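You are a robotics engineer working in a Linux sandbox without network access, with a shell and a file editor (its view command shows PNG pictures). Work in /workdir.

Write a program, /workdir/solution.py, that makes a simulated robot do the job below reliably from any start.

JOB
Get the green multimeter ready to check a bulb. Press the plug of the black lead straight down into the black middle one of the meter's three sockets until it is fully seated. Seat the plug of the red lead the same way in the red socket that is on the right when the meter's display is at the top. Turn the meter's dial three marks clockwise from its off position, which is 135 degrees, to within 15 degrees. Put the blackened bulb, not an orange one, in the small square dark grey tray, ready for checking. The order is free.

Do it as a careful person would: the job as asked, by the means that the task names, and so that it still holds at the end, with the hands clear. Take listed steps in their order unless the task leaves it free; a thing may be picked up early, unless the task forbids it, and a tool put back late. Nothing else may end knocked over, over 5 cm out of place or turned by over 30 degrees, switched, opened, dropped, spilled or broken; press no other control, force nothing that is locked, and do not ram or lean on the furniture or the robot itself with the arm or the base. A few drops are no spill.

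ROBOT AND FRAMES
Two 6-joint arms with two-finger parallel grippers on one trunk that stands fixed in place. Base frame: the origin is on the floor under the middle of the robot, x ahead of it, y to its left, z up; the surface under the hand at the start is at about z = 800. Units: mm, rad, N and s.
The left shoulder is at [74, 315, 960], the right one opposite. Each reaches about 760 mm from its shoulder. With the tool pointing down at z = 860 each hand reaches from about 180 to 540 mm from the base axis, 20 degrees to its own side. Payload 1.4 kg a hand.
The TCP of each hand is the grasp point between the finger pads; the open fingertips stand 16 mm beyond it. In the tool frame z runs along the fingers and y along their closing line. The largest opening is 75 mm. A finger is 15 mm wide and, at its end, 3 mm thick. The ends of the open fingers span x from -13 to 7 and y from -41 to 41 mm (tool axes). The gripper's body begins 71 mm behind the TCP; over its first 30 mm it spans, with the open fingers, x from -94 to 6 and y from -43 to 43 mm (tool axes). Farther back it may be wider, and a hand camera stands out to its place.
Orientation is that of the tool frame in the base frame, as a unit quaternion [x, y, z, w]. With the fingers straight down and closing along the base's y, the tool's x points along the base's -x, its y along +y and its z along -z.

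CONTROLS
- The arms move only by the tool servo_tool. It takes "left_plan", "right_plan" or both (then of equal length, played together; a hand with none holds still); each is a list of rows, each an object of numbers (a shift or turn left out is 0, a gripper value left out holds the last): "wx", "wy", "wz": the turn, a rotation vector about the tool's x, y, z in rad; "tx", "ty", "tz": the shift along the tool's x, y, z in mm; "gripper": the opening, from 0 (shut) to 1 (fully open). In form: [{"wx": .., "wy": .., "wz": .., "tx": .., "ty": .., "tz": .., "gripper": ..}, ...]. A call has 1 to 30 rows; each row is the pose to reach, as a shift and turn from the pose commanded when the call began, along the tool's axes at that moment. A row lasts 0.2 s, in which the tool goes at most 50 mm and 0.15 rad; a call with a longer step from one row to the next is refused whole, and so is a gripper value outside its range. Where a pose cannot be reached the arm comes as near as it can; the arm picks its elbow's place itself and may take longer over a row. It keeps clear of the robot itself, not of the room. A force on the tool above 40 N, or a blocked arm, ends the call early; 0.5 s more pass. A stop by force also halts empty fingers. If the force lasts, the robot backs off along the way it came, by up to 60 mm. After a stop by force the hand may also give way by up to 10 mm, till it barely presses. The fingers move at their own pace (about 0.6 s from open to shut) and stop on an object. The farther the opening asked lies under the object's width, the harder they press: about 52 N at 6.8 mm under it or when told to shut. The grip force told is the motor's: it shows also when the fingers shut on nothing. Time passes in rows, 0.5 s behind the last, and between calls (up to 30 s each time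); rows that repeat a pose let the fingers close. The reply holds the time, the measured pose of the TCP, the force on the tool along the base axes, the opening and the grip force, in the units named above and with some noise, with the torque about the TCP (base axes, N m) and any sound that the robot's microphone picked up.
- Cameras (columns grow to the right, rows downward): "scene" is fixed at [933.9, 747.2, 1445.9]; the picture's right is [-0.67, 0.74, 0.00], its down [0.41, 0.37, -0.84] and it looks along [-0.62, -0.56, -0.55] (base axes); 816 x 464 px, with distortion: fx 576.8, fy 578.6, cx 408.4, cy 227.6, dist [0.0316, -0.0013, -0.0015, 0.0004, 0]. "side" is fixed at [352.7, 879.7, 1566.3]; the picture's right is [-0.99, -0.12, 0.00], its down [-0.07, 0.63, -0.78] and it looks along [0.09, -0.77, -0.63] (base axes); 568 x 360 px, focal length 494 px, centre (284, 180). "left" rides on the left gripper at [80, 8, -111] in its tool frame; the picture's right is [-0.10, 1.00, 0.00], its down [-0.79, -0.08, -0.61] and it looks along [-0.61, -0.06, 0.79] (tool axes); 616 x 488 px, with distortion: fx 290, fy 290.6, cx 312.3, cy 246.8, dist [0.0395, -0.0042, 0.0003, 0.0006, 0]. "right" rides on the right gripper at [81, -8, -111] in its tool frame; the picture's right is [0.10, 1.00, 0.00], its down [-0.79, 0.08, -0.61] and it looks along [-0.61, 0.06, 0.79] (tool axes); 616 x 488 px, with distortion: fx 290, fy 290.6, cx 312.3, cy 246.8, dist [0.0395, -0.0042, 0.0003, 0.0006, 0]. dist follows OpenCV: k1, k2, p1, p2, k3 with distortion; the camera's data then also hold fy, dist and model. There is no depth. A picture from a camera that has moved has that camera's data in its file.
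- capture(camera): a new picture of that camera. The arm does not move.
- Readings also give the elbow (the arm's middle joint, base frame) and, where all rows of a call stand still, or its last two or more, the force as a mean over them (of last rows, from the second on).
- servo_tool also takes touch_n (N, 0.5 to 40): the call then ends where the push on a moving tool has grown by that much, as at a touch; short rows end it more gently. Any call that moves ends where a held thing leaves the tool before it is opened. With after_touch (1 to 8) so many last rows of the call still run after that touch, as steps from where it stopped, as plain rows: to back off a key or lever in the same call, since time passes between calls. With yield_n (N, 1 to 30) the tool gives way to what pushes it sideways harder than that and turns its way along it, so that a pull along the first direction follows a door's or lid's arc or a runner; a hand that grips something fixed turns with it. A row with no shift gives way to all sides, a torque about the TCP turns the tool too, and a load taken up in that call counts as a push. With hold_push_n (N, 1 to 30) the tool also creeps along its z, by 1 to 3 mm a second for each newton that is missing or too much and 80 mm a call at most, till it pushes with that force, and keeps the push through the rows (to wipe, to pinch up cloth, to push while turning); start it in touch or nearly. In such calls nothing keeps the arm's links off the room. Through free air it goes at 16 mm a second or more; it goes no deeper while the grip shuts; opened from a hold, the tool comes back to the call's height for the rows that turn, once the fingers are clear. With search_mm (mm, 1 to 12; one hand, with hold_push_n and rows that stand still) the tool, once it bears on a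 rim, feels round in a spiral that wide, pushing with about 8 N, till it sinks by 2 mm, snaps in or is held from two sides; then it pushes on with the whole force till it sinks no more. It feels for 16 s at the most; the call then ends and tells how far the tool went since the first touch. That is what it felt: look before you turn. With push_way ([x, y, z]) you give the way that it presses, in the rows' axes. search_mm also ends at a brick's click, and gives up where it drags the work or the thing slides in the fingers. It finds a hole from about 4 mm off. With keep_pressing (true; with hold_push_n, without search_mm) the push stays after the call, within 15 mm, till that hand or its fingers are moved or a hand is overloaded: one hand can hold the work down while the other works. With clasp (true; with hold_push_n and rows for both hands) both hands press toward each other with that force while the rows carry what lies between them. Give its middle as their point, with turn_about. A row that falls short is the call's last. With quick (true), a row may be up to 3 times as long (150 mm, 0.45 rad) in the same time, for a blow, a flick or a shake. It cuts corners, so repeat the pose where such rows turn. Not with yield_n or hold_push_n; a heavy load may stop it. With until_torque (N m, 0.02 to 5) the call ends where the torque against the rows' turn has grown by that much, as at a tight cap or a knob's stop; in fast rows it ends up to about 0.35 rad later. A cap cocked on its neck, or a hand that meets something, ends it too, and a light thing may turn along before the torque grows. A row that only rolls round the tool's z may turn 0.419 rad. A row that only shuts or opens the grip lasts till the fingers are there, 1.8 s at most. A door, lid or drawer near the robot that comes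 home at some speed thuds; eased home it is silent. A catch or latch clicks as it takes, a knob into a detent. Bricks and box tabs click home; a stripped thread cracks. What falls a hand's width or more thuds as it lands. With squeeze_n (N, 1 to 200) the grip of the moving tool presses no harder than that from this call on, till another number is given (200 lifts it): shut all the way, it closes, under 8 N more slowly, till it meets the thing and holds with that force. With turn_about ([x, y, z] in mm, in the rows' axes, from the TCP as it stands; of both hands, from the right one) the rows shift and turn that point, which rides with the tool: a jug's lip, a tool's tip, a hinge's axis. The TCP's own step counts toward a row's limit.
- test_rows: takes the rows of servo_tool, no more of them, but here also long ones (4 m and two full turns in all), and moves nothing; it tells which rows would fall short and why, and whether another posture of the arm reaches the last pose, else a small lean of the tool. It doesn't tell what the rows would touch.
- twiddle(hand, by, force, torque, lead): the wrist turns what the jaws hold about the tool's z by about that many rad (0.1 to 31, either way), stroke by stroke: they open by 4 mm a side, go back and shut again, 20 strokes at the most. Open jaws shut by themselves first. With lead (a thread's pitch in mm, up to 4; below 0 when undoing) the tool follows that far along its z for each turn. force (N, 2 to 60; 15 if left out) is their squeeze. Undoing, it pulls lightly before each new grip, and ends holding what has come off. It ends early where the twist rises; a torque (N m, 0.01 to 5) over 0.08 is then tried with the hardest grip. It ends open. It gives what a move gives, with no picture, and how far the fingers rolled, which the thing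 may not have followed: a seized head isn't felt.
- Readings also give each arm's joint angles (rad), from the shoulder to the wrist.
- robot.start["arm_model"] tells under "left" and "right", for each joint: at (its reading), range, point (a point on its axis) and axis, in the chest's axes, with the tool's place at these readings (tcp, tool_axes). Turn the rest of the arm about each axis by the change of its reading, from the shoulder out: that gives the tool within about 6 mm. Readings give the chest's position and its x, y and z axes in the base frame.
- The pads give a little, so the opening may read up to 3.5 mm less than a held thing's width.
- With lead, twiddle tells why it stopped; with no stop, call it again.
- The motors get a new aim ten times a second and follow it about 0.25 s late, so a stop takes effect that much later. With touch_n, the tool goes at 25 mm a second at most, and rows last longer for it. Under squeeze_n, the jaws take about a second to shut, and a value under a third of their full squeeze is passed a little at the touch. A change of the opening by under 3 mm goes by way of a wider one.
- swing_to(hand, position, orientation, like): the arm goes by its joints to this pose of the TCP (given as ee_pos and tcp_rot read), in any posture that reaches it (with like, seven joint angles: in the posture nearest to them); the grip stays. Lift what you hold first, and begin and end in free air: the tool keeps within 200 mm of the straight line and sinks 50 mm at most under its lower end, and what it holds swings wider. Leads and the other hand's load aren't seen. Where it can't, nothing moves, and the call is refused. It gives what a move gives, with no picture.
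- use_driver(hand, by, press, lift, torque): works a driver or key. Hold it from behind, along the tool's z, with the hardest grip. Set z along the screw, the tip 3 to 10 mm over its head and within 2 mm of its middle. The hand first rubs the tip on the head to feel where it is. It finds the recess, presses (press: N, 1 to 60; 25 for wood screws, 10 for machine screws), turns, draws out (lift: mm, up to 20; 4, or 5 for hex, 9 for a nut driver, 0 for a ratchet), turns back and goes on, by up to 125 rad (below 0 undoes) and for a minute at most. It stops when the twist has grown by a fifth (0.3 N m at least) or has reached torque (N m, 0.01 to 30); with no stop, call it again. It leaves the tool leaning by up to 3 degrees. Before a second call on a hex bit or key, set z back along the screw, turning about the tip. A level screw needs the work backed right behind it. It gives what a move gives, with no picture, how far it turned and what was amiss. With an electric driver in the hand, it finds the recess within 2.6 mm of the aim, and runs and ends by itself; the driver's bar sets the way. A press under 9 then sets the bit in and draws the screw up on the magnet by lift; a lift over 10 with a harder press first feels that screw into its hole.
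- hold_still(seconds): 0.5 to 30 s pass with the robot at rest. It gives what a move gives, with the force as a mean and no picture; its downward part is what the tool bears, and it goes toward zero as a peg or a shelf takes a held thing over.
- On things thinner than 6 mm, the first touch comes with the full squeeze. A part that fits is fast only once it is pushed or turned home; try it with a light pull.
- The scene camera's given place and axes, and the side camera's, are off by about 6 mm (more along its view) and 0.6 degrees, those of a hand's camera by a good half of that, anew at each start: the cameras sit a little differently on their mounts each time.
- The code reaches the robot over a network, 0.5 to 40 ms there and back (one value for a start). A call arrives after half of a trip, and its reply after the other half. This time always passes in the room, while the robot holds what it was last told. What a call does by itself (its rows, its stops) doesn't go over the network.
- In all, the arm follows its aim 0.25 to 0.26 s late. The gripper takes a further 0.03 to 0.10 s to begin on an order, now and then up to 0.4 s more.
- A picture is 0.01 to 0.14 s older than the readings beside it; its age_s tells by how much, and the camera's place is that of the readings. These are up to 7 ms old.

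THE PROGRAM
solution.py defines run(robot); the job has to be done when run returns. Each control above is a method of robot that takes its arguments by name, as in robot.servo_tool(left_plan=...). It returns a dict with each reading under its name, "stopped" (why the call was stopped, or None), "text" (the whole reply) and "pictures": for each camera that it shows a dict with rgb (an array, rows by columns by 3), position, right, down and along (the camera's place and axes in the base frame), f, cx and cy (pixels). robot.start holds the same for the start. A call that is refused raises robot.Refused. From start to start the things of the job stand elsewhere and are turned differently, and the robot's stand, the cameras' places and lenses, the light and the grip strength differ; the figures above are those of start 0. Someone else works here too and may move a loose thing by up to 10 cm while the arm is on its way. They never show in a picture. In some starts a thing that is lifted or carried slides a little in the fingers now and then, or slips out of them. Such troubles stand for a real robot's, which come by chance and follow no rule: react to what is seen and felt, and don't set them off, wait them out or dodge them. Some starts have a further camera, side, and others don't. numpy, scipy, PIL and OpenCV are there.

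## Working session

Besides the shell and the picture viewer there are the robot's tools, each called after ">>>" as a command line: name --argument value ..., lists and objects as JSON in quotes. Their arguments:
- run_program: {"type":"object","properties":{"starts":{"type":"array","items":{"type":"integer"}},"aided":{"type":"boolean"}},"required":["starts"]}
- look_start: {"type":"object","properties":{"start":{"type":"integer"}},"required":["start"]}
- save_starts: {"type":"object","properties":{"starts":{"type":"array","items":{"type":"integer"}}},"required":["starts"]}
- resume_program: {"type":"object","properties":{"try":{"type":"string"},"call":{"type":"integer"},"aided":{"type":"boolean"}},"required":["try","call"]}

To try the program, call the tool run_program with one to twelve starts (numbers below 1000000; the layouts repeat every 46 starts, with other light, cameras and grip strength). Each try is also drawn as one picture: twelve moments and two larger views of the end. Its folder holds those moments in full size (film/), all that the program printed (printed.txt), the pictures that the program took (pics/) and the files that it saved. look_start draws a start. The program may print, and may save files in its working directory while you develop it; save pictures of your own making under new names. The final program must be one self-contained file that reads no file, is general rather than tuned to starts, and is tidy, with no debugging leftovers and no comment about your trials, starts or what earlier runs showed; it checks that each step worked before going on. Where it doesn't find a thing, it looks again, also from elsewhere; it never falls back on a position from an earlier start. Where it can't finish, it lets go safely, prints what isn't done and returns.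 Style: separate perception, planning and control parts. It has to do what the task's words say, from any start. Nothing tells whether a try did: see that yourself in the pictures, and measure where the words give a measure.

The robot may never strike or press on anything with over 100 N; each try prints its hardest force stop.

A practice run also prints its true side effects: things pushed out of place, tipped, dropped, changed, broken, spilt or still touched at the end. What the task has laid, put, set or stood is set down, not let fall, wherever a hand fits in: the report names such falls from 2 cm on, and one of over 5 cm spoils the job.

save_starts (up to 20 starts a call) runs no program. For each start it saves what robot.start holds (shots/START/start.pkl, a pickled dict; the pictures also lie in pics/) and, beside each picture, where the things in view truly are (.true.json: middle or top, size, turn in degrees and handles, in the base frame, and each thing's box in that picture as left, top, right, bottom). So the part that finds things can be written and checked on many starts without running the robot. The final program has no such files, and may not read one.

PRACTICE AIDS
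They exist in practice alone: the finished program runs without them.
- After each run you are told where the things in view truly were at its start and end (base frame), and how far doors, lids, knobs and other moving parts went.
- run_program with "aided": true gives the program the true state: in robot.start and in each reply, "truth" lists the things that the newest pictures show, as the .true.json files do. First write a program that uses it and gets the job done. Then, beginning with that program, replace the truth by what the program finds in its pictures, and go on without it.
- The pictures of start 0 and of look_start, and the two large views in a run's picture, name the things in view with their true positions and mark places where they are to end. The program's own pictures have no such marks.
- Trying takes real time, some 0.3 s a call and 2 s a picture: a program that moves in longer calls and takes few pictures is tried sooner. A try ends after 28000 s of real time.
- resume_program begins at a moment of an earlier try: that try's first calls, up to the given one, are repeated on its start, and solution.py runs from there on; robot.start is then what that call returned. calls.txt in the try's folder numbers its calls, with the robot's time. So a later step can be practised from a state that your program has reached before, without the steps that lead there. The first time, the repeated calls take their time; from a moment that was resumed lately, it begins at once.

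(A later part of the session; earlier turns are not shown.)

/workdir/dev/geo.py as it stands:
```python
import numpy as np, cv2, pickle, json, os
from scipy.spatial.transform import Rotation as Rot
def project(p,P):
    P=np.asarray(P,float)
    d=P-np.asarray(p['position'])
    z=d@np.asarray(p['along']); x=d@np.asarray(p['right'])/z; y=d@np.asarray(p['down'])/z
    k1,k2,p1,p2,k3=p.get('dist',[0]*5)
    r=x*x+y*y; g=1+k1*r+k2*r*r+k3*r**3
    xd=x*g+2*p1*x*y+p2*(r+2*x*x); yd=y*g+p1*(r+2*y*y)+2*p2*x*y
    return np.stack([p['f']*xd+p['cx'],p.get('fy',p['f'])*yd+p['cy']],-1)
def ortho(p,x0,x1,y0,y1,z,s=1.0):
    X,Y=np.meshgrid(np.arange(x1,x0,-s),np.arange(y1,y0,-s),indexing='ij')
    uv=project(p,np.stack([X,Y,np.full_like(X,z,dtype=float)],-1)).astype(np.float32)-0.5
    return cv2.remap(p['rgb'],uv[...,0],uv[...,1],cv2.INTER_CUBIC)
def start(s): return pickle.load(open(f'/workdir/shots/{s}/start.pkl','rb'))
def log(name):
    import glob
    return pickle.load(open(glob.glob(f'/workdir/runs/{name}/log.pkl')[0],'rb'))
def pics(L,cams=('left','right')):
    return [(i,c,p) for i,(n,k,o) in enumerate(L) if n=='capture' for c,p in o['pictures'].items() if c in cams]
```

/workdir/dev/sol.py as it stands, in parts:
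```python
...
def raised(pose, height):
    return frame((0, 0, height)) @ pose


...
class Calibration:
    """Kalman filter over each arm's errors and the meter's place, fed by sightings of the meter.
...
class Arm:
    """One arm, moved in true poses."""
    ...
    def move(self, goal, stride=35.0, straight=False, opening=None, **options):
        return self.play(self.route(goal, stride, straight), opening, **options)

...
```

```bash
cd /workdir/dev; cat ../runs/007_start16/calls.txt | cut -c1-400; python3 - <<'E'
from sol import *
from geo import start
d=start(16)
class R:
    def servo_tool(s,**k): print(k); return dict(d)
a=Arm(R(),'left',Calibration(),dict(d)); print(a.joints,a.pose); a.move(raised(a.pose,40))
E
```

```text
[-0.00383614  0.4661245   1.62669801  1.04877516 -0.00599995  0.00216383] [[-9.71276976e-01  4.51042385e-03  2.37909000e-01  4.55304756e+02]
 [ 5.88977505e-03  9.99969714e-01  5.08730502e-03  2.99575950e+02]
 [-2.37878849e-01  6.34241273e-03 -9.71274125e-01  8.81928208e+02]
 [ 0.00000000e+00  0.00000000e+00  0.00000000e+00  1.00000000e+00]]
{'left_plan': [{'tx': -58.75617770907115, 'ty': 0.1068648477263423, 'tz': 3.3789310929499834, 'wx': -0.000522353923365906, 'wy': -0.24140212478778938, 'wz': -0.0014484221510973477}, {'tx': -59.10700402519274, 'ty': 0.10877925889423068, 'tz': 3.1863854177867097, 'wx': -0.000524965692982715, 'wy': -0.24260913541172804, 'wz': -0.0014556642618528375}, {'tx': -59.45759214933469, 'ty': 0.11069340960722229, 'tz': 2.993797250762441, 'wx': -0.0005275774625995423, 'wy': -0.24381614603566645, 'wz': -0.0014629063726083217}, {'tx': -59.80794163279177, 'ty': 0.11260729892870813, 'tz': 2.801166586169302, 'wx': -0.0005301892322163753, 'wy': -0.2450231566596055, 'wz': -0.0014701484833638085}, {'tx': -60.15805202708498,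 'ty': 0.11452092592224972, 'tz': 2.6084934183309088, 'wx': -0.0005328010018332107, 'wy': -0.24623016728354466, 'wz': -0.0014773905941192955}, {'tx': -60.507922883962124, 'ty': 0.11643428965180647, 'tz': 2.4157777416040744, 'wx': -0.0005354127714500311, 'wy': -0.24743717790748362, 'wz': -0.0014846327048747825}, {'tx': -60.85755375539861, 'ty': 0.11834738918139465, 'tz': 2.223019550376307, 'wx': -0.0005380245410668343, 'wy': -0.24864418853142273, 'wz': -0.0014918748156302773}, {'tx': -61.206944193596996, 'ty': 0.12026022357588317, 'tz': 2.030218839069903, 'wx': -0.0005406363106837035, 'wy': -0.24985119915536147, 'wz': -0.0014991169263857543}, {'tx': -61.5560937509897, 'ty': 0.12217279189997043, 'tz': 1.8373756021361487, 'wx': -0.0005432480803005048, 'wy': -0.2510582097793003, 'wz': -0.0015063590371412465}, {'tx': -61.90500198023801, 'ty': 0.12408509321858219, 'tz': 1.6444898340604368, 'wx': -0.0005458598499173557, 'wy': -0.25226522040323923, 'wz': -0.001513601147896728}, {'tx': -62.25366843423251, 'ty': 0.12599712659721263, 'tz': 1.4515615293603332, 'wx': -0.0005484716195341566, 'wy': -0.2534722310271783, 'wz': -0.001520843258652223}, {'tx': -62.60209266609502, 'ty': 0.1279088911018107, 'tz': 1.2585906825843267, 'wx': -0.0005510833891510314, 'wy': -0.25467924165111744, 'wz': -0.0015280853694076989}, {'tx': -62.95027422917849, 'ty': 0.12982038579838218, 'tz': 1.0655772883138752, 'wx': -0.0005536951587678501, 'wy': -0.25588625227505646, 'wz': -0.0015353274801631876}, {'tx': -63.29821267706711, 'ty': 0.131731609752876, 'tz': 0.8725213411635195, 'wx': -0.0005563069283846396, 'wy': -0.2570932628989951, 'wz': -0.001542569590918684}, {'tx': -63.645907563578135, 'ty': 0.13364256203243485, 'tz': 0.6794228357782686, 'wx': -0.0005589186980014796, 'wy': -0.2583002735229341, 'wz': -0.0015498117016741692},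 {'tx': -63.99335844276152, 'ty': 0.1355532417038603, 'tz': 0.4862817668359867, 'wx': -0.0005615304676183378, 'wy': -0.25950728414687313, 'wz': -0.0015570538124296473}, {'tx': -64.3405648689012, 'ty': 0.13746364783435183, 'tz': 0.2930981290467116, 'wx': -0.0005641422372351657, 'wy': -0.26071429477081176, 'wz': -0.0015642959231851339}, {'tx': -64.68752639651461, 'ty': 0.1393737794915637, 'tz': 0.09987191715356403, 'wx': -0.000566754006851975, 'wy': -0.26192130539475106, 'wz': -0.0015715380339406276}, {'tx': -65.03424258035534, 'ty': 0.14128363574349123, 'tz': -0.09339687407032216, 'wx': -0.0005693657764687913, 'wy': -0.2631283160186895, 'wz': -0.0015787801446961144}, {'tx': -65.38071297541148, 'ty': 0.14319321565818655, 'tz': -0.2867082498172522, 'wx': -0.0005719775460856413, 'wy': -0.26433532664262904, 'wz': -0.0015860222554515992}, {'tx': -65.72693713690762, 'ty': 0.1451025183044976, 'tz': -0.4800622152483811, 'wx': -0.0005745893157024604, 'wy': -0.2655423372665675, 'wz': -0.0015932643662070855}, {'tx': -66.07291462030571, 'ty': 0.14701154275087447, 'tz': -0.6734587754934864, 'wx': -0.0005772010853192835, 'wy': -0.2667493478905065, 'wz': -0.0016005064769625751}, {'tx': -66.4186449813044, 'ty': 0.1489202880669609, 'tz': -0.866897935648808, 'wx': -0.000579812854936134, 'wy': -0.2679563585144457, 'wz': -0.0016077485877180574}, {'tx': -66.76412777584085, 'ty': 0.15082875332188905, 'tz': -1.0603797007790945, 'wx': -0.0005824246245529525, 'wy': -0.2691633691383846, 'wz': -0.0016149906984735474}, {'tx': -67.1093625600904, 'ty': 0.15273693758564377, 'tz': -1.2539040759168074, 'wx': -0.0005850363941697839, 'wy': -0.2703703797623238, 'wz': -0.0016222328092290342}, {'tx': -67.45434889046828, 'ty': 0.15464483992843725, 'tz': -1.4474710660621213, 'wx': -0.0005876481637866167, 'wy':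 -0.2715773903862624, 'wz': -0.0016294749199845177}, {'tx': -67.79908632362935, 'ty': 0.1565524594206522, 'tz': -1.6410806761830372, 'wx': -0.0005902599334034412, 'wy': -0.27278440101020146, 'wz': -0.0016367170307400075}, {'tx': -68.14357441646871, 'ty': 0.15845979513312614, 'tz': -1.8347329112156103, 'wx': -0.0005928717030202706, 'wy': -0.27399141163413987, 'wz': -0.0016439591414954904}, {'tx': -68.4878127261236, 'ty': 0.1603668461369807, 'tz': -2.0284277760629266, 'wx': -0.0005954834726371124, 'wy': -0.2751984222580792, 'wz': -0.0016512012522509776}, {'tx': -68.83180080997204, 'ty': 0.16227361150379238, 'tz': -2.2221652755969217, 'wx': -0.00059809524225393, 'wy': -0.2764054328820186, 'wz': -0.0016584433630064692}]}
{'left_plan': [{'tx': -0.3835750687753716, 'ty': 0.0013857021314152007, 'tz': -0.09261767825603329, 'wx': -2.611769616819491e-06, 'wy': -0.0012070106239386899, 'wz': -7.242110755489024e-06}, {'tx': -0.7669201962395391, 'ty': 0.002771564033935192, 'tz': -0.18534491007483211, 'wx': -5.223539233664632e-06, 'wy': -0.0024140212478778863, 'wz': -1.4484221510970317e-05}, {'tx': -1.15003495857502, 'ty': 0.0041575855413498175, 'tz': -0.2781818206429989, 'wx': -7.835308850482112e-06, 'wy': -0.003621031871816353, 'wz': -2.1726332266460183e-05}, {'tx': -1.5329189321910235, 'ty': 0.0055437664879036674, 'tz': -0.3711285350482285, 'wx': -1.0447078467317059e-05, 'wy': -0.004828042495755626, 'wz': -2.8968443021947525e-05}, {'tx': -1.9155716937235638, 'ty': 0.006930106707272898, 'tz': -0.46418517828215045, 'wx': -1.3058848084139207e-05, 'wy': -0.0060350531196946685, 'wz': -3.621055377743748e-05}, {'tx': -2.297992820035688, 'ty': 0.008316606033417884, 'tz': -0.5573518752364635, 'wx': -1.5670617700986366e-05, 'wy': -0.007242063743633299, 'wz': -4.345266453291399e-05}, {'tx': -2.6801818882190673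, 'ty': 0.00970326429967372, 'tz': -0.6506287507070283, 'wx': -1.8282387317823934e-05, 'wy': -0.008449074367572348, 'wz': -5.0694775288397865e-05}, {'tx': -3.0621384755935424, 'ty': 0.011090081339830249, 'tz': -0.7440159293888655, 'wx': -2.0894156934614e-05, 'wy': -0.009656084991511197, 'wz': -5.793688604390195e-05}, {'tx': -3.44386215970826, 'ty': 0.012477056987563628, 'tz': -0.8375135358802481, 'wx': -2.3505926551478062e-05, 'wy': -0.010863095615450192, 'wz': -6.517899679937254e-05}, {'tx': -3.8253525183423562, 'ty': 0.013864191075754206, 'tz': -0.9311216946799732, 'wx': -2.6117696168280576e-05, 'wy': -0.012070106239389316, 'wz': -7.242110755487225e-05}, {'tx': -4.206609129505523, 'ty': 0.015251483438134983, 'tz': -1.0248405301884986, 'wx': -2.872946578513835e-05, 'wy': -0.0132771168633284, 'wz': -7.966321831034814e-05}, {'tx': -4.587631571437782, 'ty': 0.016638933907756837, 'tz': -1.1186701667071475, 'wx': -3.1341235401939854e-05, 'wy': -0.014484127487266983, 'wz': -8.69053290658436e-05}, {'tx': -4.968419422611305, 'ty': 0.018026542317670646, 'tz': -1.2126107284374257, 'wx': -3.395300501880109e-05, 'wy': -0.01569113811120579, 'wz': -9.41474398213167e-05}, {'tx': -5.34897226173041, 'ty': 0.019414308500984134, 'tz': -1.3066623394819317, 'wx': -3.65647746356163e-05, 'wy': -0.016898148735144957, 'wz': -0.00010138955057681038}, {'tx': -5.729289667731905, 'ty': 0.02080223229040712, 'tz': -1.4008251238443563, 'wx': -3.917654425243173e-05, 'wy': -0.018105159359083616, 'wz': -0.00010863166133230193}, {'tx': -6.109371219786453, 'ty': 0.022190313519104166, 'tz': -1.4950992054274366, 'wx': -4.178831386929772e-05, 'wy': -0.01931216998302252, 'wz': -0.00011587377208777202}, {'tx': -6.489216497298344, 'ty': 0.02357855201938719, 'tz': -1.5894847080351155, 'wx': -4.440008348610925e-05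, 'wy': -0.020519180606961642, 'wz': -0.00012311588284326822}, {'tx': -6.868825079906401, 'ty': 0.024966947624079694, 'tz': -1.6839817553707235, 'wx': -4.70118531029171e-05, 'wy': -0.021726191230900714, 'wz': -0.00013035799359876387}, {'tx': -7.248196547485122, 'ty': 0.026355500165834655, 'tz': -1.7785904710375462, 'wx': -4.962362271977275e-05, 'wy': -0.02293320185484006, 'wz': -0.0001376001043542415}, {'tx': -7.627330480143996, 'ty': 0.02774420947719136, 'tz': -1.8733109785385977, 'wx': -5.2235392336608673e-05, 'wy': -0.024140212478778348, 'wz': -0.0001448422151097229}, {'tx': -8.006226458229435, 'ty': 0.029133075390063823, 'tz': -1.9681434012758245, 'wx': -5.484716195341723e-05, 'wy': -0.025347223102717496, 'wz': -0.00015208432586521912}, {'tx': -8.384884062325, 'ty': 0.03052209773704817, 'tz': -2.0630878625514697, 'wx': -5.7458931570231746e-05, 'wy': -0.02655423372665659, 'wz': -0.00015932643662071265}, {'tx': -8.763302873250495, 'ty': 0.03191127635034263, 'tz': -2.158144485565572, 'wx': -6.007070118711036e-05, 'wy': -0.027761244350595047, 'wz': -0.00016656854737617495}, {'tx': -9.141482472066173, 'ty': 0.03330061106186122, 'tz': -2.2533133934186935, 'wx': -6.268247080390702e-05, 'wy': -0.02896825497453475, 'wz': -0.00017381065813168166}, {'tx': -9.519422440068183, 'ty': 0.03469010170357478, 'tz': -2.348594709108397, 'wx': -6.529424042071971e-05, 'wy': -0.030175265598473586, 'wz': -0.0001810527688871763}, {'tx': -9.89712235879449, 'ty': 0.036079748107738396, 'tz': -2.443988555532542, 'wx': -6.790601003756184e-05, 'wy': -0.03138227622241201, 'wz': -0.00018829487964265351}, {'tx': -10.274581810021232, 'ty': 0.037469550105697635, 'tz': -2.5394950554855313, 'wx': -7.051777965439289e-05, 'wy': -0.03258928684635135, 'wz': -0.00019553699039814184}, {'tx': -10.651800375766129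, 'ty': 0.03885950752965073, 'tz': -2.635114331662521, 'wx': -7.312954927126273e-05, 'wy': -0.03379629747028987, 'wz': -0.0002027791011536076}, {'tx': -11.028777638287693, 'ty': 0.04024962021077272, 'tz': -2.7308465066545295, 'wx': -7.574131888804828e-05, 'wy': -0.03500330809422869, 'wz': -0.00021002121190911348}, {'tx': -11.405513180086018, 'ty': 0.04163988798086393, 'tz': -2.826691702951507, 'wx': -7.835308850487739e-05, 'wy': -0.03621031871816821, 'wz': -0.00021726332266460314}]}
{'left_plan': [{'tx': -0.3797208188723289, 'ty': 0.0013152478571782922, 'tz': -0.08226535871369833, 'wx': -2.611769616819352e-06, 'wy': -0.0012070106239387818, 'wz': -7.24211075549136e-06}, {'tx': -0.7592033422902205, 'ty': 0.002630711924211937, 'tz': -0.1646526902163714, 'wx': -5.223539233646441e-06, 'wy': -0.002414021247877618, 'wz': -1.4484221510979881e-05}, {'tx': -1.1384471581786784, 'ty': 0.003946392132718302, 'tz': -0.24716213169813273, 'wx': -7.835308850475882e-06, 'wy': -0.0036210318718165853, 'wz': -2.1726332266465062e-05}, {'tx': -1.5174518547028129, 'ty': 0.005262288413746319, 'tz': -0.32979382023842163, 'wx': -1.0447078467306497e-05, 'wy': -0.0048280424957556365, 'wz': -2.8968443021950767e-05}, {'tx': -1.896217020268864, 'ty': 0.006578400698913356, 'tz': -0.41254789280458226, 'wx': -1.3058848084151343e-05, 'wy': -0.00603505311969428, 'wz': -3.62105537774301e-05}, {'tx': -2.2747422435242015, 'ty': 0.007894728918813598, 'tz': -0.4954244862519772, 'wx': -1.567061770096578e-05, 'wy': -0.007242063743633602, 'wz': -4.3452664532925456e-05}, {'tx': -2.6530271133583483, 'ty': 0.009211273004609666, 'tz': -0.5784237373243286, 'wx': -1.8282387317803944e-05, 'wy': -0.008449074367572541, 'wz': -5.069477528840849e-05}, {'tx': -3.031071218902639, 'ty': 0.010528032886895744, 'tz': -0.6615457826527518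, 'wx': -2.0894156934609422e-05, 'wy': -0.009656084991511134, 'wz': -5.7936886043903425e-05}, {'tx': -3.40887414953238, 'ty': 0.011845008496436549, 'tz': -0.744790758755812, 'wx': -2.3505926551463015e-05, 'wy': -0.010863095615450312, 'wz': -6.517899679938104e-05}, {'tx': -3.786435494865941, 'ty': 0.013162199763598892, 'tz': -0.8281588020396953, 'wx': -2.6117696168322907e-05, 'wy': -0.012070106239389044, 'wz': -7.242110755485152e-05}, {'tx': -4.1637548447661175, 'ty': 0.014479606618635898, 'tz': -0.9116500487976964, 'wx': -2.872946578513419e-05, 'wy': -0.013277116863328336, 'wz': -7.966321831034891e-05}, {'tx': -4.5408317893402455, 'ty': 0.015797228991687007, 'tz': -0.9952646352102192, 'wx': -3.1341235401971127e-05, 'wy': -0.014484127487266981, 'wz': -8.69053290658304e-05}, {'tx': -4.917665918942021, 'ty': 0.01711506681283481, 'tz': -1.079002697344265, 'wx': -3.3953005018802836e-05, 'wy': -0.0156911381112061, 'wz': -9.414743982131724e-05}, {'tx': -5.294256824169452, 'ty': 0.01843312001170716, 'tz': -1.1628643711532618, 'wx': -3.656477463560042e-05, 'wy': -0.016898148735144298, 'wz': -0.00010138955057681423}, {'tx': -5.670604095868953, 'ty': 0.019751388518329804, 'tz': -1.2468497924775193, 'wx': -3.9176544252418834e-05, 'wy': -0.018105159359083533, 'wz': -0.00010863166133230772}, {'tx': -6.0467073251326156, 'ty': 0.021069872262103218, 'tz': -1.3309590970430918, 'wx': -4.178831386928619e-05, 'wy': -0.019312169983022577, 'wz': -0.0001158737720877776}, {'tx': -6.422566103301165, 'ty': 0.022388571172427874, 'tz': -1.415192420462688, 'wx': -4.440008348609473e-05, 'wy': -0.020519180606961618, 'wz': -0.00012311588284327513}, {'tx': -6.798180021962821, 'ty': 0.02370748517859056, 'tz': -1.499549898234136, 'wx': -4.701185310293287e-05, 'wy': -0.021726191230900957, 'wz': -0.00013035799359876002},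 {'tx': -7.173548672956031, 'ty': 0.02502661420970753, 'tz': -1.584031665741918, 'wx': -4.962362271977637e-05, 'wy': -0.02293320185483992, 'wz': -0.00013760010435424005}, {'tx': -7.548671648366621, 'ty': 0.026345958194724517, 'tz': -1.668637858254499, 'wx': -5.223539233659067e-05, 'wy': -0.024140212478778292, 'wz': -0.00014484221510973017}, {'tx': -7.923548540532238, 'ty': 0.02766551706241671, 'tz': -1.7533686109275664, 'wx': -5.484716195341376e-05, 'wy': -0.025347223102717226, 'wz': -0.0001520843258652196}, {'tx': -8.298178942040636, 'ty': 0.02898529074155931, 'tz': -1.8382240587998808, 'wx': -5.745893157023715e-05, 'wy': -0.02655423372665653, 'wz': -0.00015932643662071105}, {'tx': -8.672562445730591, 'ty': 0.030305279160643295, 'tz': -1.923204336796573, 'wx': -6.007070118709697e-05, 'wy': -0.027761244350595713, 'wz': -0.0001665685473761859}, {'tx': -9.046698644692242, 'ty': 0.03162548224798911, 'tz': -2.008309579727154, 'wx': -6.268247080392409e-05, 'wy': -0.028968254974534282, 'wz': -0.00017381065813167225}, {'tx': -9.420587132268793, 'ty': 0.032945899931803524, 'tz': -2.0935399222857427, 'wx': -6.52942404207531e-05, 'wy': -0.030175265598472802, 'wz': -0.00018105276888715497}, {'tx': -9.794227502056401, 'ty': 0.03426653214029329, 'tz': -2.1788954990498723, 'wx': -6.79060100375548e-05, 'wy': -0.03138227622241251, 'wz': -0.0001882948796426607}, {'tx': -10.167619347903724, 'ty': 0.03558737880143781, 'tz': -2.2643764444825933, 'wx': -7.051777965442314e-05, 'wy': -0.03258928684635152, 'wz': -0.0001955369903981302}, {'tx': -10.540762263914758, 'ty': 0.03690843984276171, 'tz': -2.349982892930541, 'wx': -7.312954927123381e-05, 'wy': -0.03379629747029008, 'wz': -0.00020277910115362166}, {'tx': -10.913655844447248, 'ty': 0.03822971519201701, 'tz': -2.435714978624219, 'wx': -7.574131888806257e-05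, 'wy': -0.03500330809422888, 'wz': -0.00021002121190910868}, {'tx': -11.28629968411451, 'ty': 0.039551204776898885, 'tz': -2.5215728356765226, 'wx': -7.835308850488205e-05, 'wy': -0.03621031871816802, 'wz': -0.00021726332266460156}]}
< truncated 4710 characters >8368869508, 'tz': -2.0800044128064883, 'wx': -7.31295492712614e-05, 'wy': -0.03379629747029039, 'wz': -0.00020277910115360935}, {'tx': -10.781359518760723, 'ty': 0.03626686665455736, 'tz': -2.15628656574836, 'wx': -7.574131888806951e-05, 'wy': -0.03500330809422896, 'wz': -0.00021002121190910361}, {'tx': -11.149332047765824, 'ty': 0.03752162850088325, 'tz': -2.2327078504658857, 'wx': -7.8353088504872e-05, 'wy': -0.03621031871816848, 'wz': -0.00021726332266460934}]}
{'left_plan': [{'tx': -0.37024611830304366, 'ty': 0.001180341878409763, 'tz': -0.06319809793217246, 'wx': -2.6117696168383157e-06, 'wy': -0.0012070106239387925, 'wz': -7.2421107554812645e-06}, {'tx': -0.7402397564219427, 'ty': 0.0023610293910678593, 'tz': -0.1265448547405299, 'wx': -5.2235392336678986e-06, 'wy': -0.0024140212478780646, 'wz': -1.4484221510969495e-05}, {'tx': -1.1099805281711497, 'ty': 0.0035420626533095856, 'tz': -0.19004042895340945, 'wx': -7.835308850500942e-06, 'wy': -0.0036210318718164986, 'wz': -2.1726332266450954e-05}, {'tx': -1.4794680476298936, 'ty': 0.004723441780299709, 'tz': -0.25368497895846076, 'wx': -1.0447078467325226e-05, 'wy': -0.004828042495755464, 'wz': -2.8968443021941077e-05}, {'tx': -1.8487019291439992, 'ty': 0.005905166887146152, 'tz': -0.3174786629992923, 'wx': -1.3058848084155914e-05, 'wy': -0.006035053119694781, 'wz': -3.6210553777430746e-05}, {'tx': -2.217681787323727, 'ty': 0.007087238088558934, 'tz': -0.38142163917774496, 'wx': -1.5670617701005973e-05, 'wy': -0.0072420637436332, 'wz': -4.345266453290113e-05},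 {'tx': -2.586407237047183, 'ty': 0.008269655498963857, 'tz': -0.4455140654526417, 'wx': -1.82823873178379e-05, 'wy': -0.008449074367572194, 'wz': -5.069477528838672e-05}, {'tx': -2.9548778934589564, 'ty': 0.009452419232445664, 'tz': -0.50975609963956, 'wx': -2.089415693469902e-05, 'wy': -0.009656084991511011, 'wz': -5.793688604385391e-05}, {'tx': -3.323093371972277, 'ty': 0.010635529402804877, 'tz': -0.5741478994114573, 'wx': -2.3505926551495968e-05, 'wy': -0.010863095615449942, 'wz': -6.517899679935873e-05}, {'tx': -3.6910532882675398, 'ty': 0.011818986123557806, 'tz': -0.6386896222966811, 'wx': -2.611769616831277e-05, 'wy': -0.01207010623938907, 'wz': -7.24211075548558e-05}, {'tx': -4.058757258294918, 'ty': 0.013002789508334445, 'tz': -0.7033814256813002, 'wx': -2.8729465785145224e-05, 'wy': -0.013277116863327906, 'wz': -7.966321831033789e-05}, {'tx': -4.426204898273113, 'ty': 0.014186939669855292, 'tz': -0.7682234668063188, 'wx': -3.134123540196709e-05, 'wy': -0.014484127487266666, 'wz': -8.69053290658285e-05}, {'tx': -4.793395824691629, 'ty': 0.015371436720954534, 'tz': -0.8332159027690409, 'wx': -3.395300501878579e-05, 'wy': -0.01569113811120563, 'wz': -9.414743982132093e-05}, {'tx': -5.1603296543094075, 'ty': 0.016556280774068455, 'tz': -0.8983588905223314, 'wx': -3.6564774635610164e-05, 'wy': -0.016898148735144655, 'wz': -0.00010138955057681035}, {'tx': -5.52700600415767, 'ty': 0.017741471941405962, 'tz': -0.9636525868743888, 'wx': -3.9176544252456246e-05, 'wy': -0.018105159359083894, 'wz': -0.00010863166133229121}, {'tx': -5.893424491537985, 'ty': 0.01892701033477806, 'tz': -1.0290971484885176, 'wx': -4.17883138692808e-05, 'wy': -0.019312169983022792, 'wz': -0.0001158737720877809}, {'tx': -6.259584734024543, 'ty': 0.020112896065938912, 'tz': -1.0946927318834696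, 'wx': -4.4400083486110896e-05, 'wy': -0.02051918060696176, 'wz': -0.00012311588284326594}, {'tx': -6.625486349464381, 'ty': 0.021299129246074244, 'tz': -1.1604394934323068, 'wx': -4.701185310294708e-05, 'wy': -0.021726191230900894, 'wz': -0.00013035799359874996}, {'tx': -6.991128955977388, 'ty': 0.022485709986256097, 'tz': -1.2263375893629131, 'wx': -4.962362271976767e-05, 'wy': -0.02293320185483943, 'wz': -0.0001376001043542401}, {'tx': -7.356512171957661, 'ty': 0.02367263839738598, 'tz': -1.2923871757569714, 'wx': -5.2235392336615436e-05, 'wy': -0.024140212478778428, 'wz': -0.00014484221510971667}, {'tx': -7.721635616072717, 'ty': 0.02485991458974013, 'tz': -1.3585884085509292, 'wx': -5.4847161953421186e-05, 'wy': -0.025347223102717607, 'wz': -0.00015208432586521822}, {'tx': -8.086498907265309, 'ty': 0.02604753867370846, 'tz': -1.4249414435341805, 'wx': -5.745893157026986e-05, 'wy': -0.02655423372665601, 'wz': -0.00015932643662069066}, {'tx': -8.451101664754447, 'ty': 0.0272355107591693, 'tz': -1.491446436351282, 'wx': -6.007070118711041e-05, 'wy': -0.027761244350595335, 'wz': -0.00016656854737617352}, {'tx': -8.815443508033695, 'ty': 0.028423830955546237, 'tz': -1.558103542498884, 'wx': -6.268247080392416e-05, 'wy': -0.028968254974534036, 'wz': -0.00017381065813166724}, {'tx': -9.179524056873674, 'ty': 0.029612499372433376, 'tz': -1.6249129173273218, 'wx': -6.52942404207604e-05, 'wy': -0.030175265598472677, 'wz': -0.00018105276888714754}, {'tx': -9.543342931322286, 'ty': 0.03080151611891324, 'tz': -1.6918747160394219, 'wx': -6.790601003759742e-05, 'wy': -0.03138227622241259, 'wz': -0.00018829487964263785}, {'tx': -9.906899751704032, 'ty': 0.031990881303613605, 'tz': -1.7589890936926054, 'wx': -7.051777965440467e-05, 'wy': -0.032589286846351005, 'wz': -0.0001955369903981328},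 {'tx': -10.270194138622628, 'ty': 0.0331805950351054, 'tz': -1.8262562051943405, 'wx': -7.312954927123633e-05, 'wy': -0.03379629747028999, 'wz': -0.00020277910115361813}, {'tx': -10.633225712959415, 'ty': 0.034370657421732176, 'tz': -1.8936762053060647, 'wx': -7.574131888808757e-05, 'wy': -0.0350033080942288, 'wz': -0.0002100212119090921}, {'tx': -10.995994095876426, 'ty': 0.03556106857126906, 'tz': -1.9612492486414226, 'wx': -7.835308850491192e-05, 'wy': -0.036210318718168155, 'wz': -0.00021726332266458451}]}
{'left_plan': [{'tx': -0.364719284919488, 'ty': 0.0011165430303776702, 'tz': -0.05455820354637808, 'wx': -2.611769616815865e-06, 'wy': -0.0012070106239391405, 'wz': -7.242110755496881e-06}, {'tx': -0.729180346398266, 'ty': 0.0022335041567203007, 'tz': -0.1092792141027985, 'wx': -5.2235392336482355e-06, 'wy': -0.0024140212478774986, 'wz': -1.4484221510977896e-05}, {'tx': -1.093382812266782, 'ty': 0.003350883580083064, 'tz': -0.164163199420841, 'wx': -7.835308850456886e-06, 'wy': -0.0036210318718164405, 'wz': -2.1726332266476928e-05}, {'tx': -1.45732631063197, 'ty': 0.0044686815016916626, 'tz': -0.21921032709366273, 'wx': -1.0447078467315844e-05, 'wy': -0.004828042495755713, 'wz': -2.8968443021947904e-05}, {'tx': -1.821010469876569, 'ty': 0.005586898121634931, 'tz': -0.2744207645546908, 'wx': -1.305884808412111e-05, 'wy': -0.006035053119695009, 'wz': -3.6210553777452714e-05}, {'tx': -2.1844349186598038, 'ty': 0.006705533640229078, 'tz': -0.3297946790789865, 'wx': -1.567061770097088e-05, 'wy': -0.007242063743633926, 'wz': -4.345266453292684e-05}, {'tx': -2.5475992859188636, 'ty': 0.007824588257335563, 'tz': -0.38533223778102865, 'wx': -1.8282387317806607e-05, 'wy': -0.008449074367572518, 'wz': -5.069477528840591e-05}, {'tx': -2.910503200868334, 'ty': 0.008944062172076883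, 'tz': -0.4410336076161343, 'wx': -2.0894156934591617e-05, 'wy': -0.009656084991511209, 'wz': -5.793688604391683e-05}, {'tx': -3.2731462930015596, 'ty': 0.010063955583916595, 'tz': -0.49689895537932216, 'wx': -2.3505926551463066e-05, 'wy': -0.010863095615450624, 'wz': -6.517899679938268e-05}, {'tx': -3.6355281920905327, 'ty': 0.01118426869123823, 'tz': -0.5529284477062788, 'wx': -2.611769616825763e-05, 'wy': -0.012070106239388966, 'wz': -7.242110755488641e-05}, {'tx': -3.997648528187028, 'ty': 0.012305001692595852, 'tz': -0.6091222510713123, 'wx': -2.872946578511518e-05, 'wy': -0.013277116863328275, 'wz': -7.966321831035685e-05}, {'tx': -4.3595069316226045, 'ty': 0.013426154785918243, 'tz': -0.6654805317882051, 'wx': -3.1341235401959336e-05, 'wy': -0.014484127487266591, 'wz': -8.69053290658317e-05}, {'tx': -4.721103033009285, 'ty': 0.014547728168736285, 'tz': -0.7220034560098156, 'wx': -3.3953005018787325e-05, 'wy': -0.015691138111206062, 'wz': -9.414743982132315e-05}, {'tx': -5.08243646323956, 'ty': 0.015669722038410328, 'tz': -0.7786911897273399, 'wx': -3.656477463560771e-05, 'wy': -0.016898148735145065, 'wz': -0.00010138955057681568}, {'tx': -5.443506853488998, 'ty': 0.01679213659178913, 'tz': -0.8355438987725279, 'wx': -3.917654425241578e-05, 'wy': -0.01810515935908391, 'wz': -0.00010863166133231488}, {'tx': -5.8043138352137476, 'ty': 0.017914972025437237, 'tz': -0.8925617488128523, 'wx': -4.178831386925178e-05, 'wy': -0.019312169983022837, 'wz': -0.00011587377208779846}, {'tx': -6.164857040153606, 'ty': 0.019038228535748658, 'tz': -0.949744905355999, 'wx': -4.4400083486085295e-05, 'wy': -0.020519180606961958, 'wz': -0.0001231158828432829}, {'tx': -6.525136100330428, 'ty': 0.0201619063183216, 'tz': -1.0070935337463993, 'wx': -4.701185310293271e-05, 'wy': -0.021726191230900617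, 'wz': -0.00013035799359875758}, {'tx': -6.885150648051081, 'ty': 0.021286005568583732, 'tz': -1.064607799166481, 'wx': -4.962362271974019e-05, 'wy': -0.022933201854839828, 'wz': -0.00013760010435425943}, {'tx': -7.244900315905397, 'ty': 0.02241052648190589, 'tz': -1.122287866636043, 'wx': -5.223539233658028e-05, 'wy': -0.024140212478778577, 'wz': -0.00014484221510973713}, {'tx': -7.6043847367693616, 'ty': 0.023535469252863095, 'tz': -1.18013390101288, 'wx': -5.484716195340793e-05, 'wy': -0.025347223102717933, 'wz': -0.0001520843258652294}, {'tx': -7.963603543802151, 'ty': 0.02466083407585984, 'tz': -1.2381460669902253, 'wx': -5.745893157021405e-05, 'wy': -0.026554233726656336, 'wz': -0.00015932643662072652}, {'tx': -8.322556370450798, 'ty': 0.025786621144959554, 'tz': -1.2963245290993086, 'wx': -6.007070118707515e-05, 'wy': -0.027761244350595553, 'wz': -0.00016656854737619517}, {'tx': -8.681242850446893, 'ty': 0.02691283065382777, 'tz': -1.354669451707025, 'wx': -6.268247080387933e-05, 'wy': -0.02896825497453464, 'wz': -0.00017381065813169955}, {'tx': -9.039662617810563, 'ty': 0.02803946279578895, 'tz': -1.413180999017925, 'wx': -6.529424042073089e-05, 'wy': -0.03017526559847347, 'wz': -0.00018105276888717096}, {'tx': -9.397815306847747, 'ty': 0.02916651776359913, 'tz': -1.471859335070917, 'wx': -6.790601003753462e-05, 'wy': -0.031382276222412735, 'wz': -0.00018829487964267468}, {'tx': -9.755700552152803, 'ty': 0.030293995750184877, 'tz': -1.5307046237413715, 'wx': -7.051777965437293e-05, 'wy': -0.032589286846351206, 'wz': -0.00019553699039815328}, {'tx': -10.113317988608856, 'ty': 0.031421896947563255, 'tz': -1.589717028740779, 'wx': -7.312954927121487e-05, 'wy': -0.03379629747029041, 'wz': -0.00020277910115363288}, {'tx': -10.470667251387681, 'ty': 0.032550221547580804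, 'tz': -1.6488967136154997, 'wx': -7.57413188880449e-05, 'wy': -0.03500330809422948, 'wz': -0.0002100212119091218}, {'tx': -10.82774797594982, 'ty': 0.03367896974168616, 'tz': -1.7082438417467642, 'wx': -7.835308850489537e-05, 'wy': -0.036210318718168176, 'wz': -0.00021726332266459243}]}
{'left_plan': [{'tx': -0.358732736446882, 'ty': 0.001055588715189515, 'tz': -0.046558184958882975, 'wx': -2.6117696168395295e-06, 'wy': -0.001207010623938782, 'wz': -7.242110755479126e-06}, {'tx': -0.7172024567398694, 'ty': 0.00211167275972457, 'tz': -0.09329377751964785, 'wx': -5.223539233660623e-06, 'wy': -0.0024140212478779076, 'wz': -1.4484221510973429e-05}, {'tx': -1.0754088033465905, 'ty': 0.003168252415719053, 'tz': -0.14020695362751212, 'wx': -7.835308850474032e-06, 'wy': -0.0036210318718170784, 'wz': -2.172633226647281e-05}, {'tx': -1.4333514190207097, 'ty': 0.004225327964945791, 'tz': -0.1872978890501713, 'wx': -1.0447078467305677e-05, 'wy': -0.004828042495755308, 'wz': -2.8968443021952468e-05}, {'tx': -1.791029946801018, 'ty': 0.005282899688268117, 'tz': -0.23456675937922, 'wx': -1.3058848084131984e-05, 'wy': -0.006035053119695054, 'wz': -3.621055377744622e-05}, {'tx': -2.1484440300123424, 'ty': 0.006340967866435676, 'tz': -0.28201374002958346, 'wx': -1.5670617700939024e-05, 'wy': -0.0072420637436336225, 'wz': -4.345266453294644e-05}, {'tx': -2.5055933122675924, 'ty': 0.007399532779970741, 'tz': -0.3296390062391197, 'wx': -1.8282387317797208e-05, 'wy': -0.008449074367572503, 'wz': -5.069477528841342e-05}, {'tx': -2.8624774374661683, 'ty': 0.008458594708486089, 'tz': -0.37744273306918785, 'wx': -2.0894156934602412e-05, 'wy': -0.009656084991511799, 'wz': -5.793688604391707e-05}, {'tx': -3.219096049794871, 'ty': 0.009518153931537654, 'tz': -0.4254250954022609, 'wx': -2.3505926551438983e-05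, 'wy': -0.010863095615450218, 'wz': -6.517899679939593e-05}, {'tx': -3.5754487937299473, 'ty': 0.010578210727828719, 'tz': -0.47358626794346037, 'wx': -2.61176961682502e-05, 'wy': -0.01207010623938925, 'wz': -7.242110755489591e-05}, {'tx': -3.9315353140364095, 'ty': 0.011638765376062565, 'tz': -0.5219264252216931, 'wx': -2.872946578511274e-05, 'wy': -0.013277116863328144, 'wz': -7.966321831036196e-05}, {'tx': -4.287355255767807, 'ty': 0.01269981815414667, 'tz': -0.5704457415851607, 'wx': -3.134123540195859e-05, 'wy': -0.014484127487267165, 'wz': -8.690532906583657e-05}, {'tx': -4.6429082642682715, 'ty': 0.013761369339874818, 'tz': -0.6191443912047134, 'wx': -3.3953005018771746e-05, 'wy': -0.015691138111205954, 'wz': -9.414743982133112e-05}, {'tx': -4.998193985172065, 'ty': 0.014823419210188149, 'tz': -0.6680225480727131, 'wx': -3.656477463559069e-05, 'wy': -0.01689814873514483, 'wz': -0.00010138955057682614}, {'tx': -5.353212064404715, 'ty': 0.015885968041970955, 'tz': -0.717080386002408, 'wx': -3.917654425242234e-05, 'wy': -0.018105159359083876, 'wz': -0.00010863166133231268}, {'tx': -5.707962148183242, 'ty': 0.016949016111539095, 'tz': -0.7663180786275916, 'wx': -4.178831386924134e-05, 'wy': -0.019312169983023146, 'wz': -0.0001158737720878096}, {'tx': -6.0624438830152485, 'ty': 0.01801256369475368, 'tz': -0.8157357994024323, 'wx': -4.4400083486072014e-05, 'wy': -0.020519180606961684, 'wz': -0.00012311588284329083}, {'tx': -6.4166569157036975, 'ty': 0.019076611066793703, 'tz': -0.8653337216024966, 'wx': -4.7011853102891526e-05, 'wy': -0.021726191230900766, 'wz': -0.0001303579935987864}, {'tx': -6.770600893340543, 'ty': 0.020141158502724466, 'tz': -0.915112018321679, 'wx': -4.9623622719746444e-05, 'wy': -0.022933201854839918, 'wz': -0.00013760010435425666}]}cat: ../runs/007_start16/calls.txt: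 No such file or directory
```

```bash
cd /workdir/dev; ls; wc -l src/*.py; cat build.sh; cat src/a_geometry.py
```

```text
a.png
b.png
ba.pkl
ba.py
build.sh
coarse.py
fba.py
geo.py
kin.py
o.png
pba.py
rec.py
sc0.png
sc12.png
sc18.png
sc6.png
sheet.py
sol.py
src
x1.py
x2.py
x3.py
x4.py
xlib.py
  179 src/a_geometry.py
  222 src/b_view.py
  225 src/c_things.py
   58 src/d_calibration.py
  110 src/f_control.py
  794 total
cd /workdir/dev; cat src/*.py > sol.py
"""Get a multimeter ready: seat both leads, set the dial, put the blackened bulb in the tray.

Lengths are in mm and angles in rad; a pose is a 4 x 4 matrix, in the base frame unless
said otherwise. The parts: geometry, perception, planning, control, the job.
"""
from collections import namedtuple
from functools import cached_property
from itertools import product

import cv2
import numpy as np
from numpy.linalg import inv, norm
from scipy.spatial.transform import Rotation

# ======================================================================================
# Geometry: poses, the arm, the shapes of the things
# ======================================================================================

DEG = np.pi / 180
UP = np.array([0.0, 0.0, 1.0])
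BENCH_Z = 800.0
WORK_AREA = np.array([[290.0, -420.0], [780.0, 520.0]])  # the part of the bench in reach


def frame(position=(0, 0, 0), axes=np.eye(3)):
    pose = np.eye(4)
    pose[:3, :3], pose[:3, 3] = axes, position
    return pose


def screw(vector):
    """Pose(s) from shift and rotation vector(s), six numbers each."""
    vector = np.asarray(vector, float)
    pose = np.zeros(vector.shape[:-1] + (4, 4))
    pose[..., :3, :3] = Rotation.from_rotvec(vector[..., 3:]).as_matrix()
    pose[..., :3, 3], pose[..., 3, 3] = vector[..., :3], 1
    return pose


def unscrew(pose):
    return np.r_[pose[:3, 3], Rotation.from_matrix(pose[:3, :3]).as_rotvec()]


def turn(axis, angle):
    """Pose of a turn about the x, y or z axis."""
    i, j = {"x": (1, 2), "y": (2, 0), "z": (0, 1)}[axis]
    pose = np.eye(4)
    pose[i, i] = pose[j, j] = np.cos(angle)
    pose[j, i] = np.sin(angle)
    pose[i, j] = -pose[j, i]
    return pose


def raised(pose, height):
    return frame((0, 0, height)) @ pose


def place(pose, points):
    """Points given in the frame of one or many poses, in the outer frame."""
    points = np.asarray(points, float) @ np.swapaxes(pose[..., :3, :3], -1, -2)
    return points + (pose[..., None, :3, 3] if pose.ndim > 2 else pose[:3, 3])


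def unit(vectors):
    return vectors / (norm(vectors, axis=-1, keepdims=True) + 1e-12)


def wrap(angle):
    return (angle + np.pi) % (2 * np.pi) - np.pi


def bearing(vector):
    return np.arctan2(vector[1], vector[0])


def ramp(value, low, high):
    return np.clip((value - low) / (high - low), 0, 1)


def ring(count):
    """Unit vectors round the z axis."""
    angles = (np.arange(count) + 0.5) * 2 * np.pi / count
    return np.c_[np.cos(angles), np.sin(angles), np.zeros(count)]


def between(start, end, count):
    """Evenly spread points inside a segment."""
    share = (np.arange(count)[:, None] + 0.5) / count
    return (1 - share) * np.asarray(start, float) + share * np.asarray(end, float)


# The arm. Joints: swivel, shoulder, elbow, wrist pitch, wrist yaw, roll.
SIDE = {"left": 1, "right": -1}
SHOULDER_OUT, UPPER_ARM, FOREARM, FOREARM_BEND, WRIST = 20.0, 264.0, 252.2, 0.2402, 74.0
WRIST_TO_TCP = np.array([44.0, 0.0, 166.2])
JOINT_LOW = np.array([-2.5, -1.53, 0.40, -1.53, -1.53, -2.05])
JOINT_HIGH = np.array([2.5, 2.05, 3.05, 1.53, 1.53, 2.05])
OPEN = 75.0


def arm_root(hand):
    return np.array([60.0, 300.0 * SIDE[hand], 960.0])


def arm_chain(hand, joints):
    """Poses of the shoulder, the elbow, the two wrist joints and the TCP."""
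    shoulder = frame(arm_root(hand)) @ turn("z", joints[0]) @ frame((SHOULDER_OUT, 0, 0))
    elbow = shoulder @ turn("y", joints[1]) @ frame((0, 0, UPPER_ARM))
    pitch = elbow @ turn("y", joints[2] - FOREARM_BEND) @ frame((0, 0, FOREARM))
    yaw = pitch @ turn("y", joints[3]) @ frame((0, 0, WRIST))
    tcp = yaw @ turn("x", joints[4]) @ turn("z", joints[5]) @ frame(WRIST_TO_TCP)
    return shoulder, elbow, pitch, yaw, tcp


def tcp_pose(hand, joints):
    return arm_chain(hand, joints)[-1]


def joints_for(hand, pose):
    """Joint angles for a TCP pose; beyond the arm's reach the elbow comes out straight."""
    wrist = pose[:3, 3] - pose[:3, :3] @ WRIST_TO_TCP - arm_root(hand)
    swivel = bearing(wrist)
    axes = turn("z", -swivel) @ pose
    slope = np.arctan2(axes[0, 2], axes[2, 2]) % (2 * np.pi)
    out = norm(wrist[:2]) - SHOULDER_OUT - WRIST * np.sin(slope)
    up = wrist[2] - WRIST * np.cos(slope)
    cosine = (out**2 + up**2 - UPPER_ARM**2 - FOREARM**2) / (2 * UPPER_ARM * FOREARM)
    bend = np.arccos(np.clip(cosine, -1, 1))
    shoulder = np.arctan2(out, up) - np.arctan2(
        FOREARM * np.sin(bend), UPPER_ARM + FOREARM * np.cos(bend))
    elbow = bend + FOREARM_BEND
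    return np.array([swivel, shoulder, elbow, slope - shoulder - elbow,
                     -np.arcsin(np.clip(axes[1, 2], -1, 1)), np.arctan2(axes[1, 0], axes[1, 1])])


def tool_pose(position, heading, lean):
    """Fingers down and closing across the heading, their tips swung toward it by the lean."""
    return frame(position) @ turn("z", heading) @ turn("y", np.pi - lean)


def camera_mount(hand):
    """Nominal pose of a hand's camera (x right, y down, z along) in the tool frame."""
    side = SIDE[hand]
    right = unit(np.array([-0.0975 * side, 0.9952, 0.0]))
    along = unit(np.array([-0.6091, -0.0597 * side, 0.7908]))
    return frame((80.3, 7.8 * side, -111.3), np.c_[right, np.cross(along, right), along])


def box_corners(low, high):
    return np.array(list(product(*zip(low, high))), float)


FINGER = np.array([[7, 0, 15], [7, 2.5, 16], [-5, 0, 16], [-5, 3, 16], [-18, 0, 1], [-18, 5, 1],
                   [7, 0, -13], [7, 7.5, -13], [-27, 0, -13], [-27, 7.5, -13]], float)
FINGER_ROOT = np.vstack([FINGER[6:], box_corners((-68, 0, -66), (7, 29, -62))])


def hand_parts(hand, opening):
    """Corners of the convex parts of a hand, in the tool frame: the two fingers come first."""
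    parts = [(part + [0, opening / 2, 0]) * [1, side, 1]
             for part in (FINGER, FINGER_ROOT) for side in (-1, 1)]
    return parts + [box_corners((-94, -45, -101), (7, 45, -60)),
                    box_corners((-80, -36, -200), (-8, 36, -101)),
                    place(camera_mount(hand), box_corners((-14, -14, -16), (14, 14, 2)))]


# The meter: origin in the middle of its face, y toward the display, z up.
METER_HEIGHT = 38.0
METER_HALF = np.array([50.0, 99.0])
SOCKETS = {"spare": np.array([-22.0, -78.0, 1.0]), "black": np.array([0.0, -78.0, 1.0]),
           "red": np.array([22.0, -78.0, 1.0])}
BUTTONS = [np.array([x, 26.5, 3.0]) for x in (-25.5, -8.5, 8.5, 25.5)]
DIAL = np.array([0.0, -16.9, 0.0])
DIAL_MARK = 45 * DEG
DIAL_GOAL = 3 * DIAL_MARK

# A plug: origin at the tip of its pin, z up its barrel, x along the tail that takes the lead.
PIN_LENGTH, PLUG_HEIGHT, TAIL_HEIGHT, TAIL_LENGTH = 15.0, 32.0, 27.9, 22.0
BARREL_RADIUS, TAIL_RADII = 4.8, (4.0, 2.45)
```

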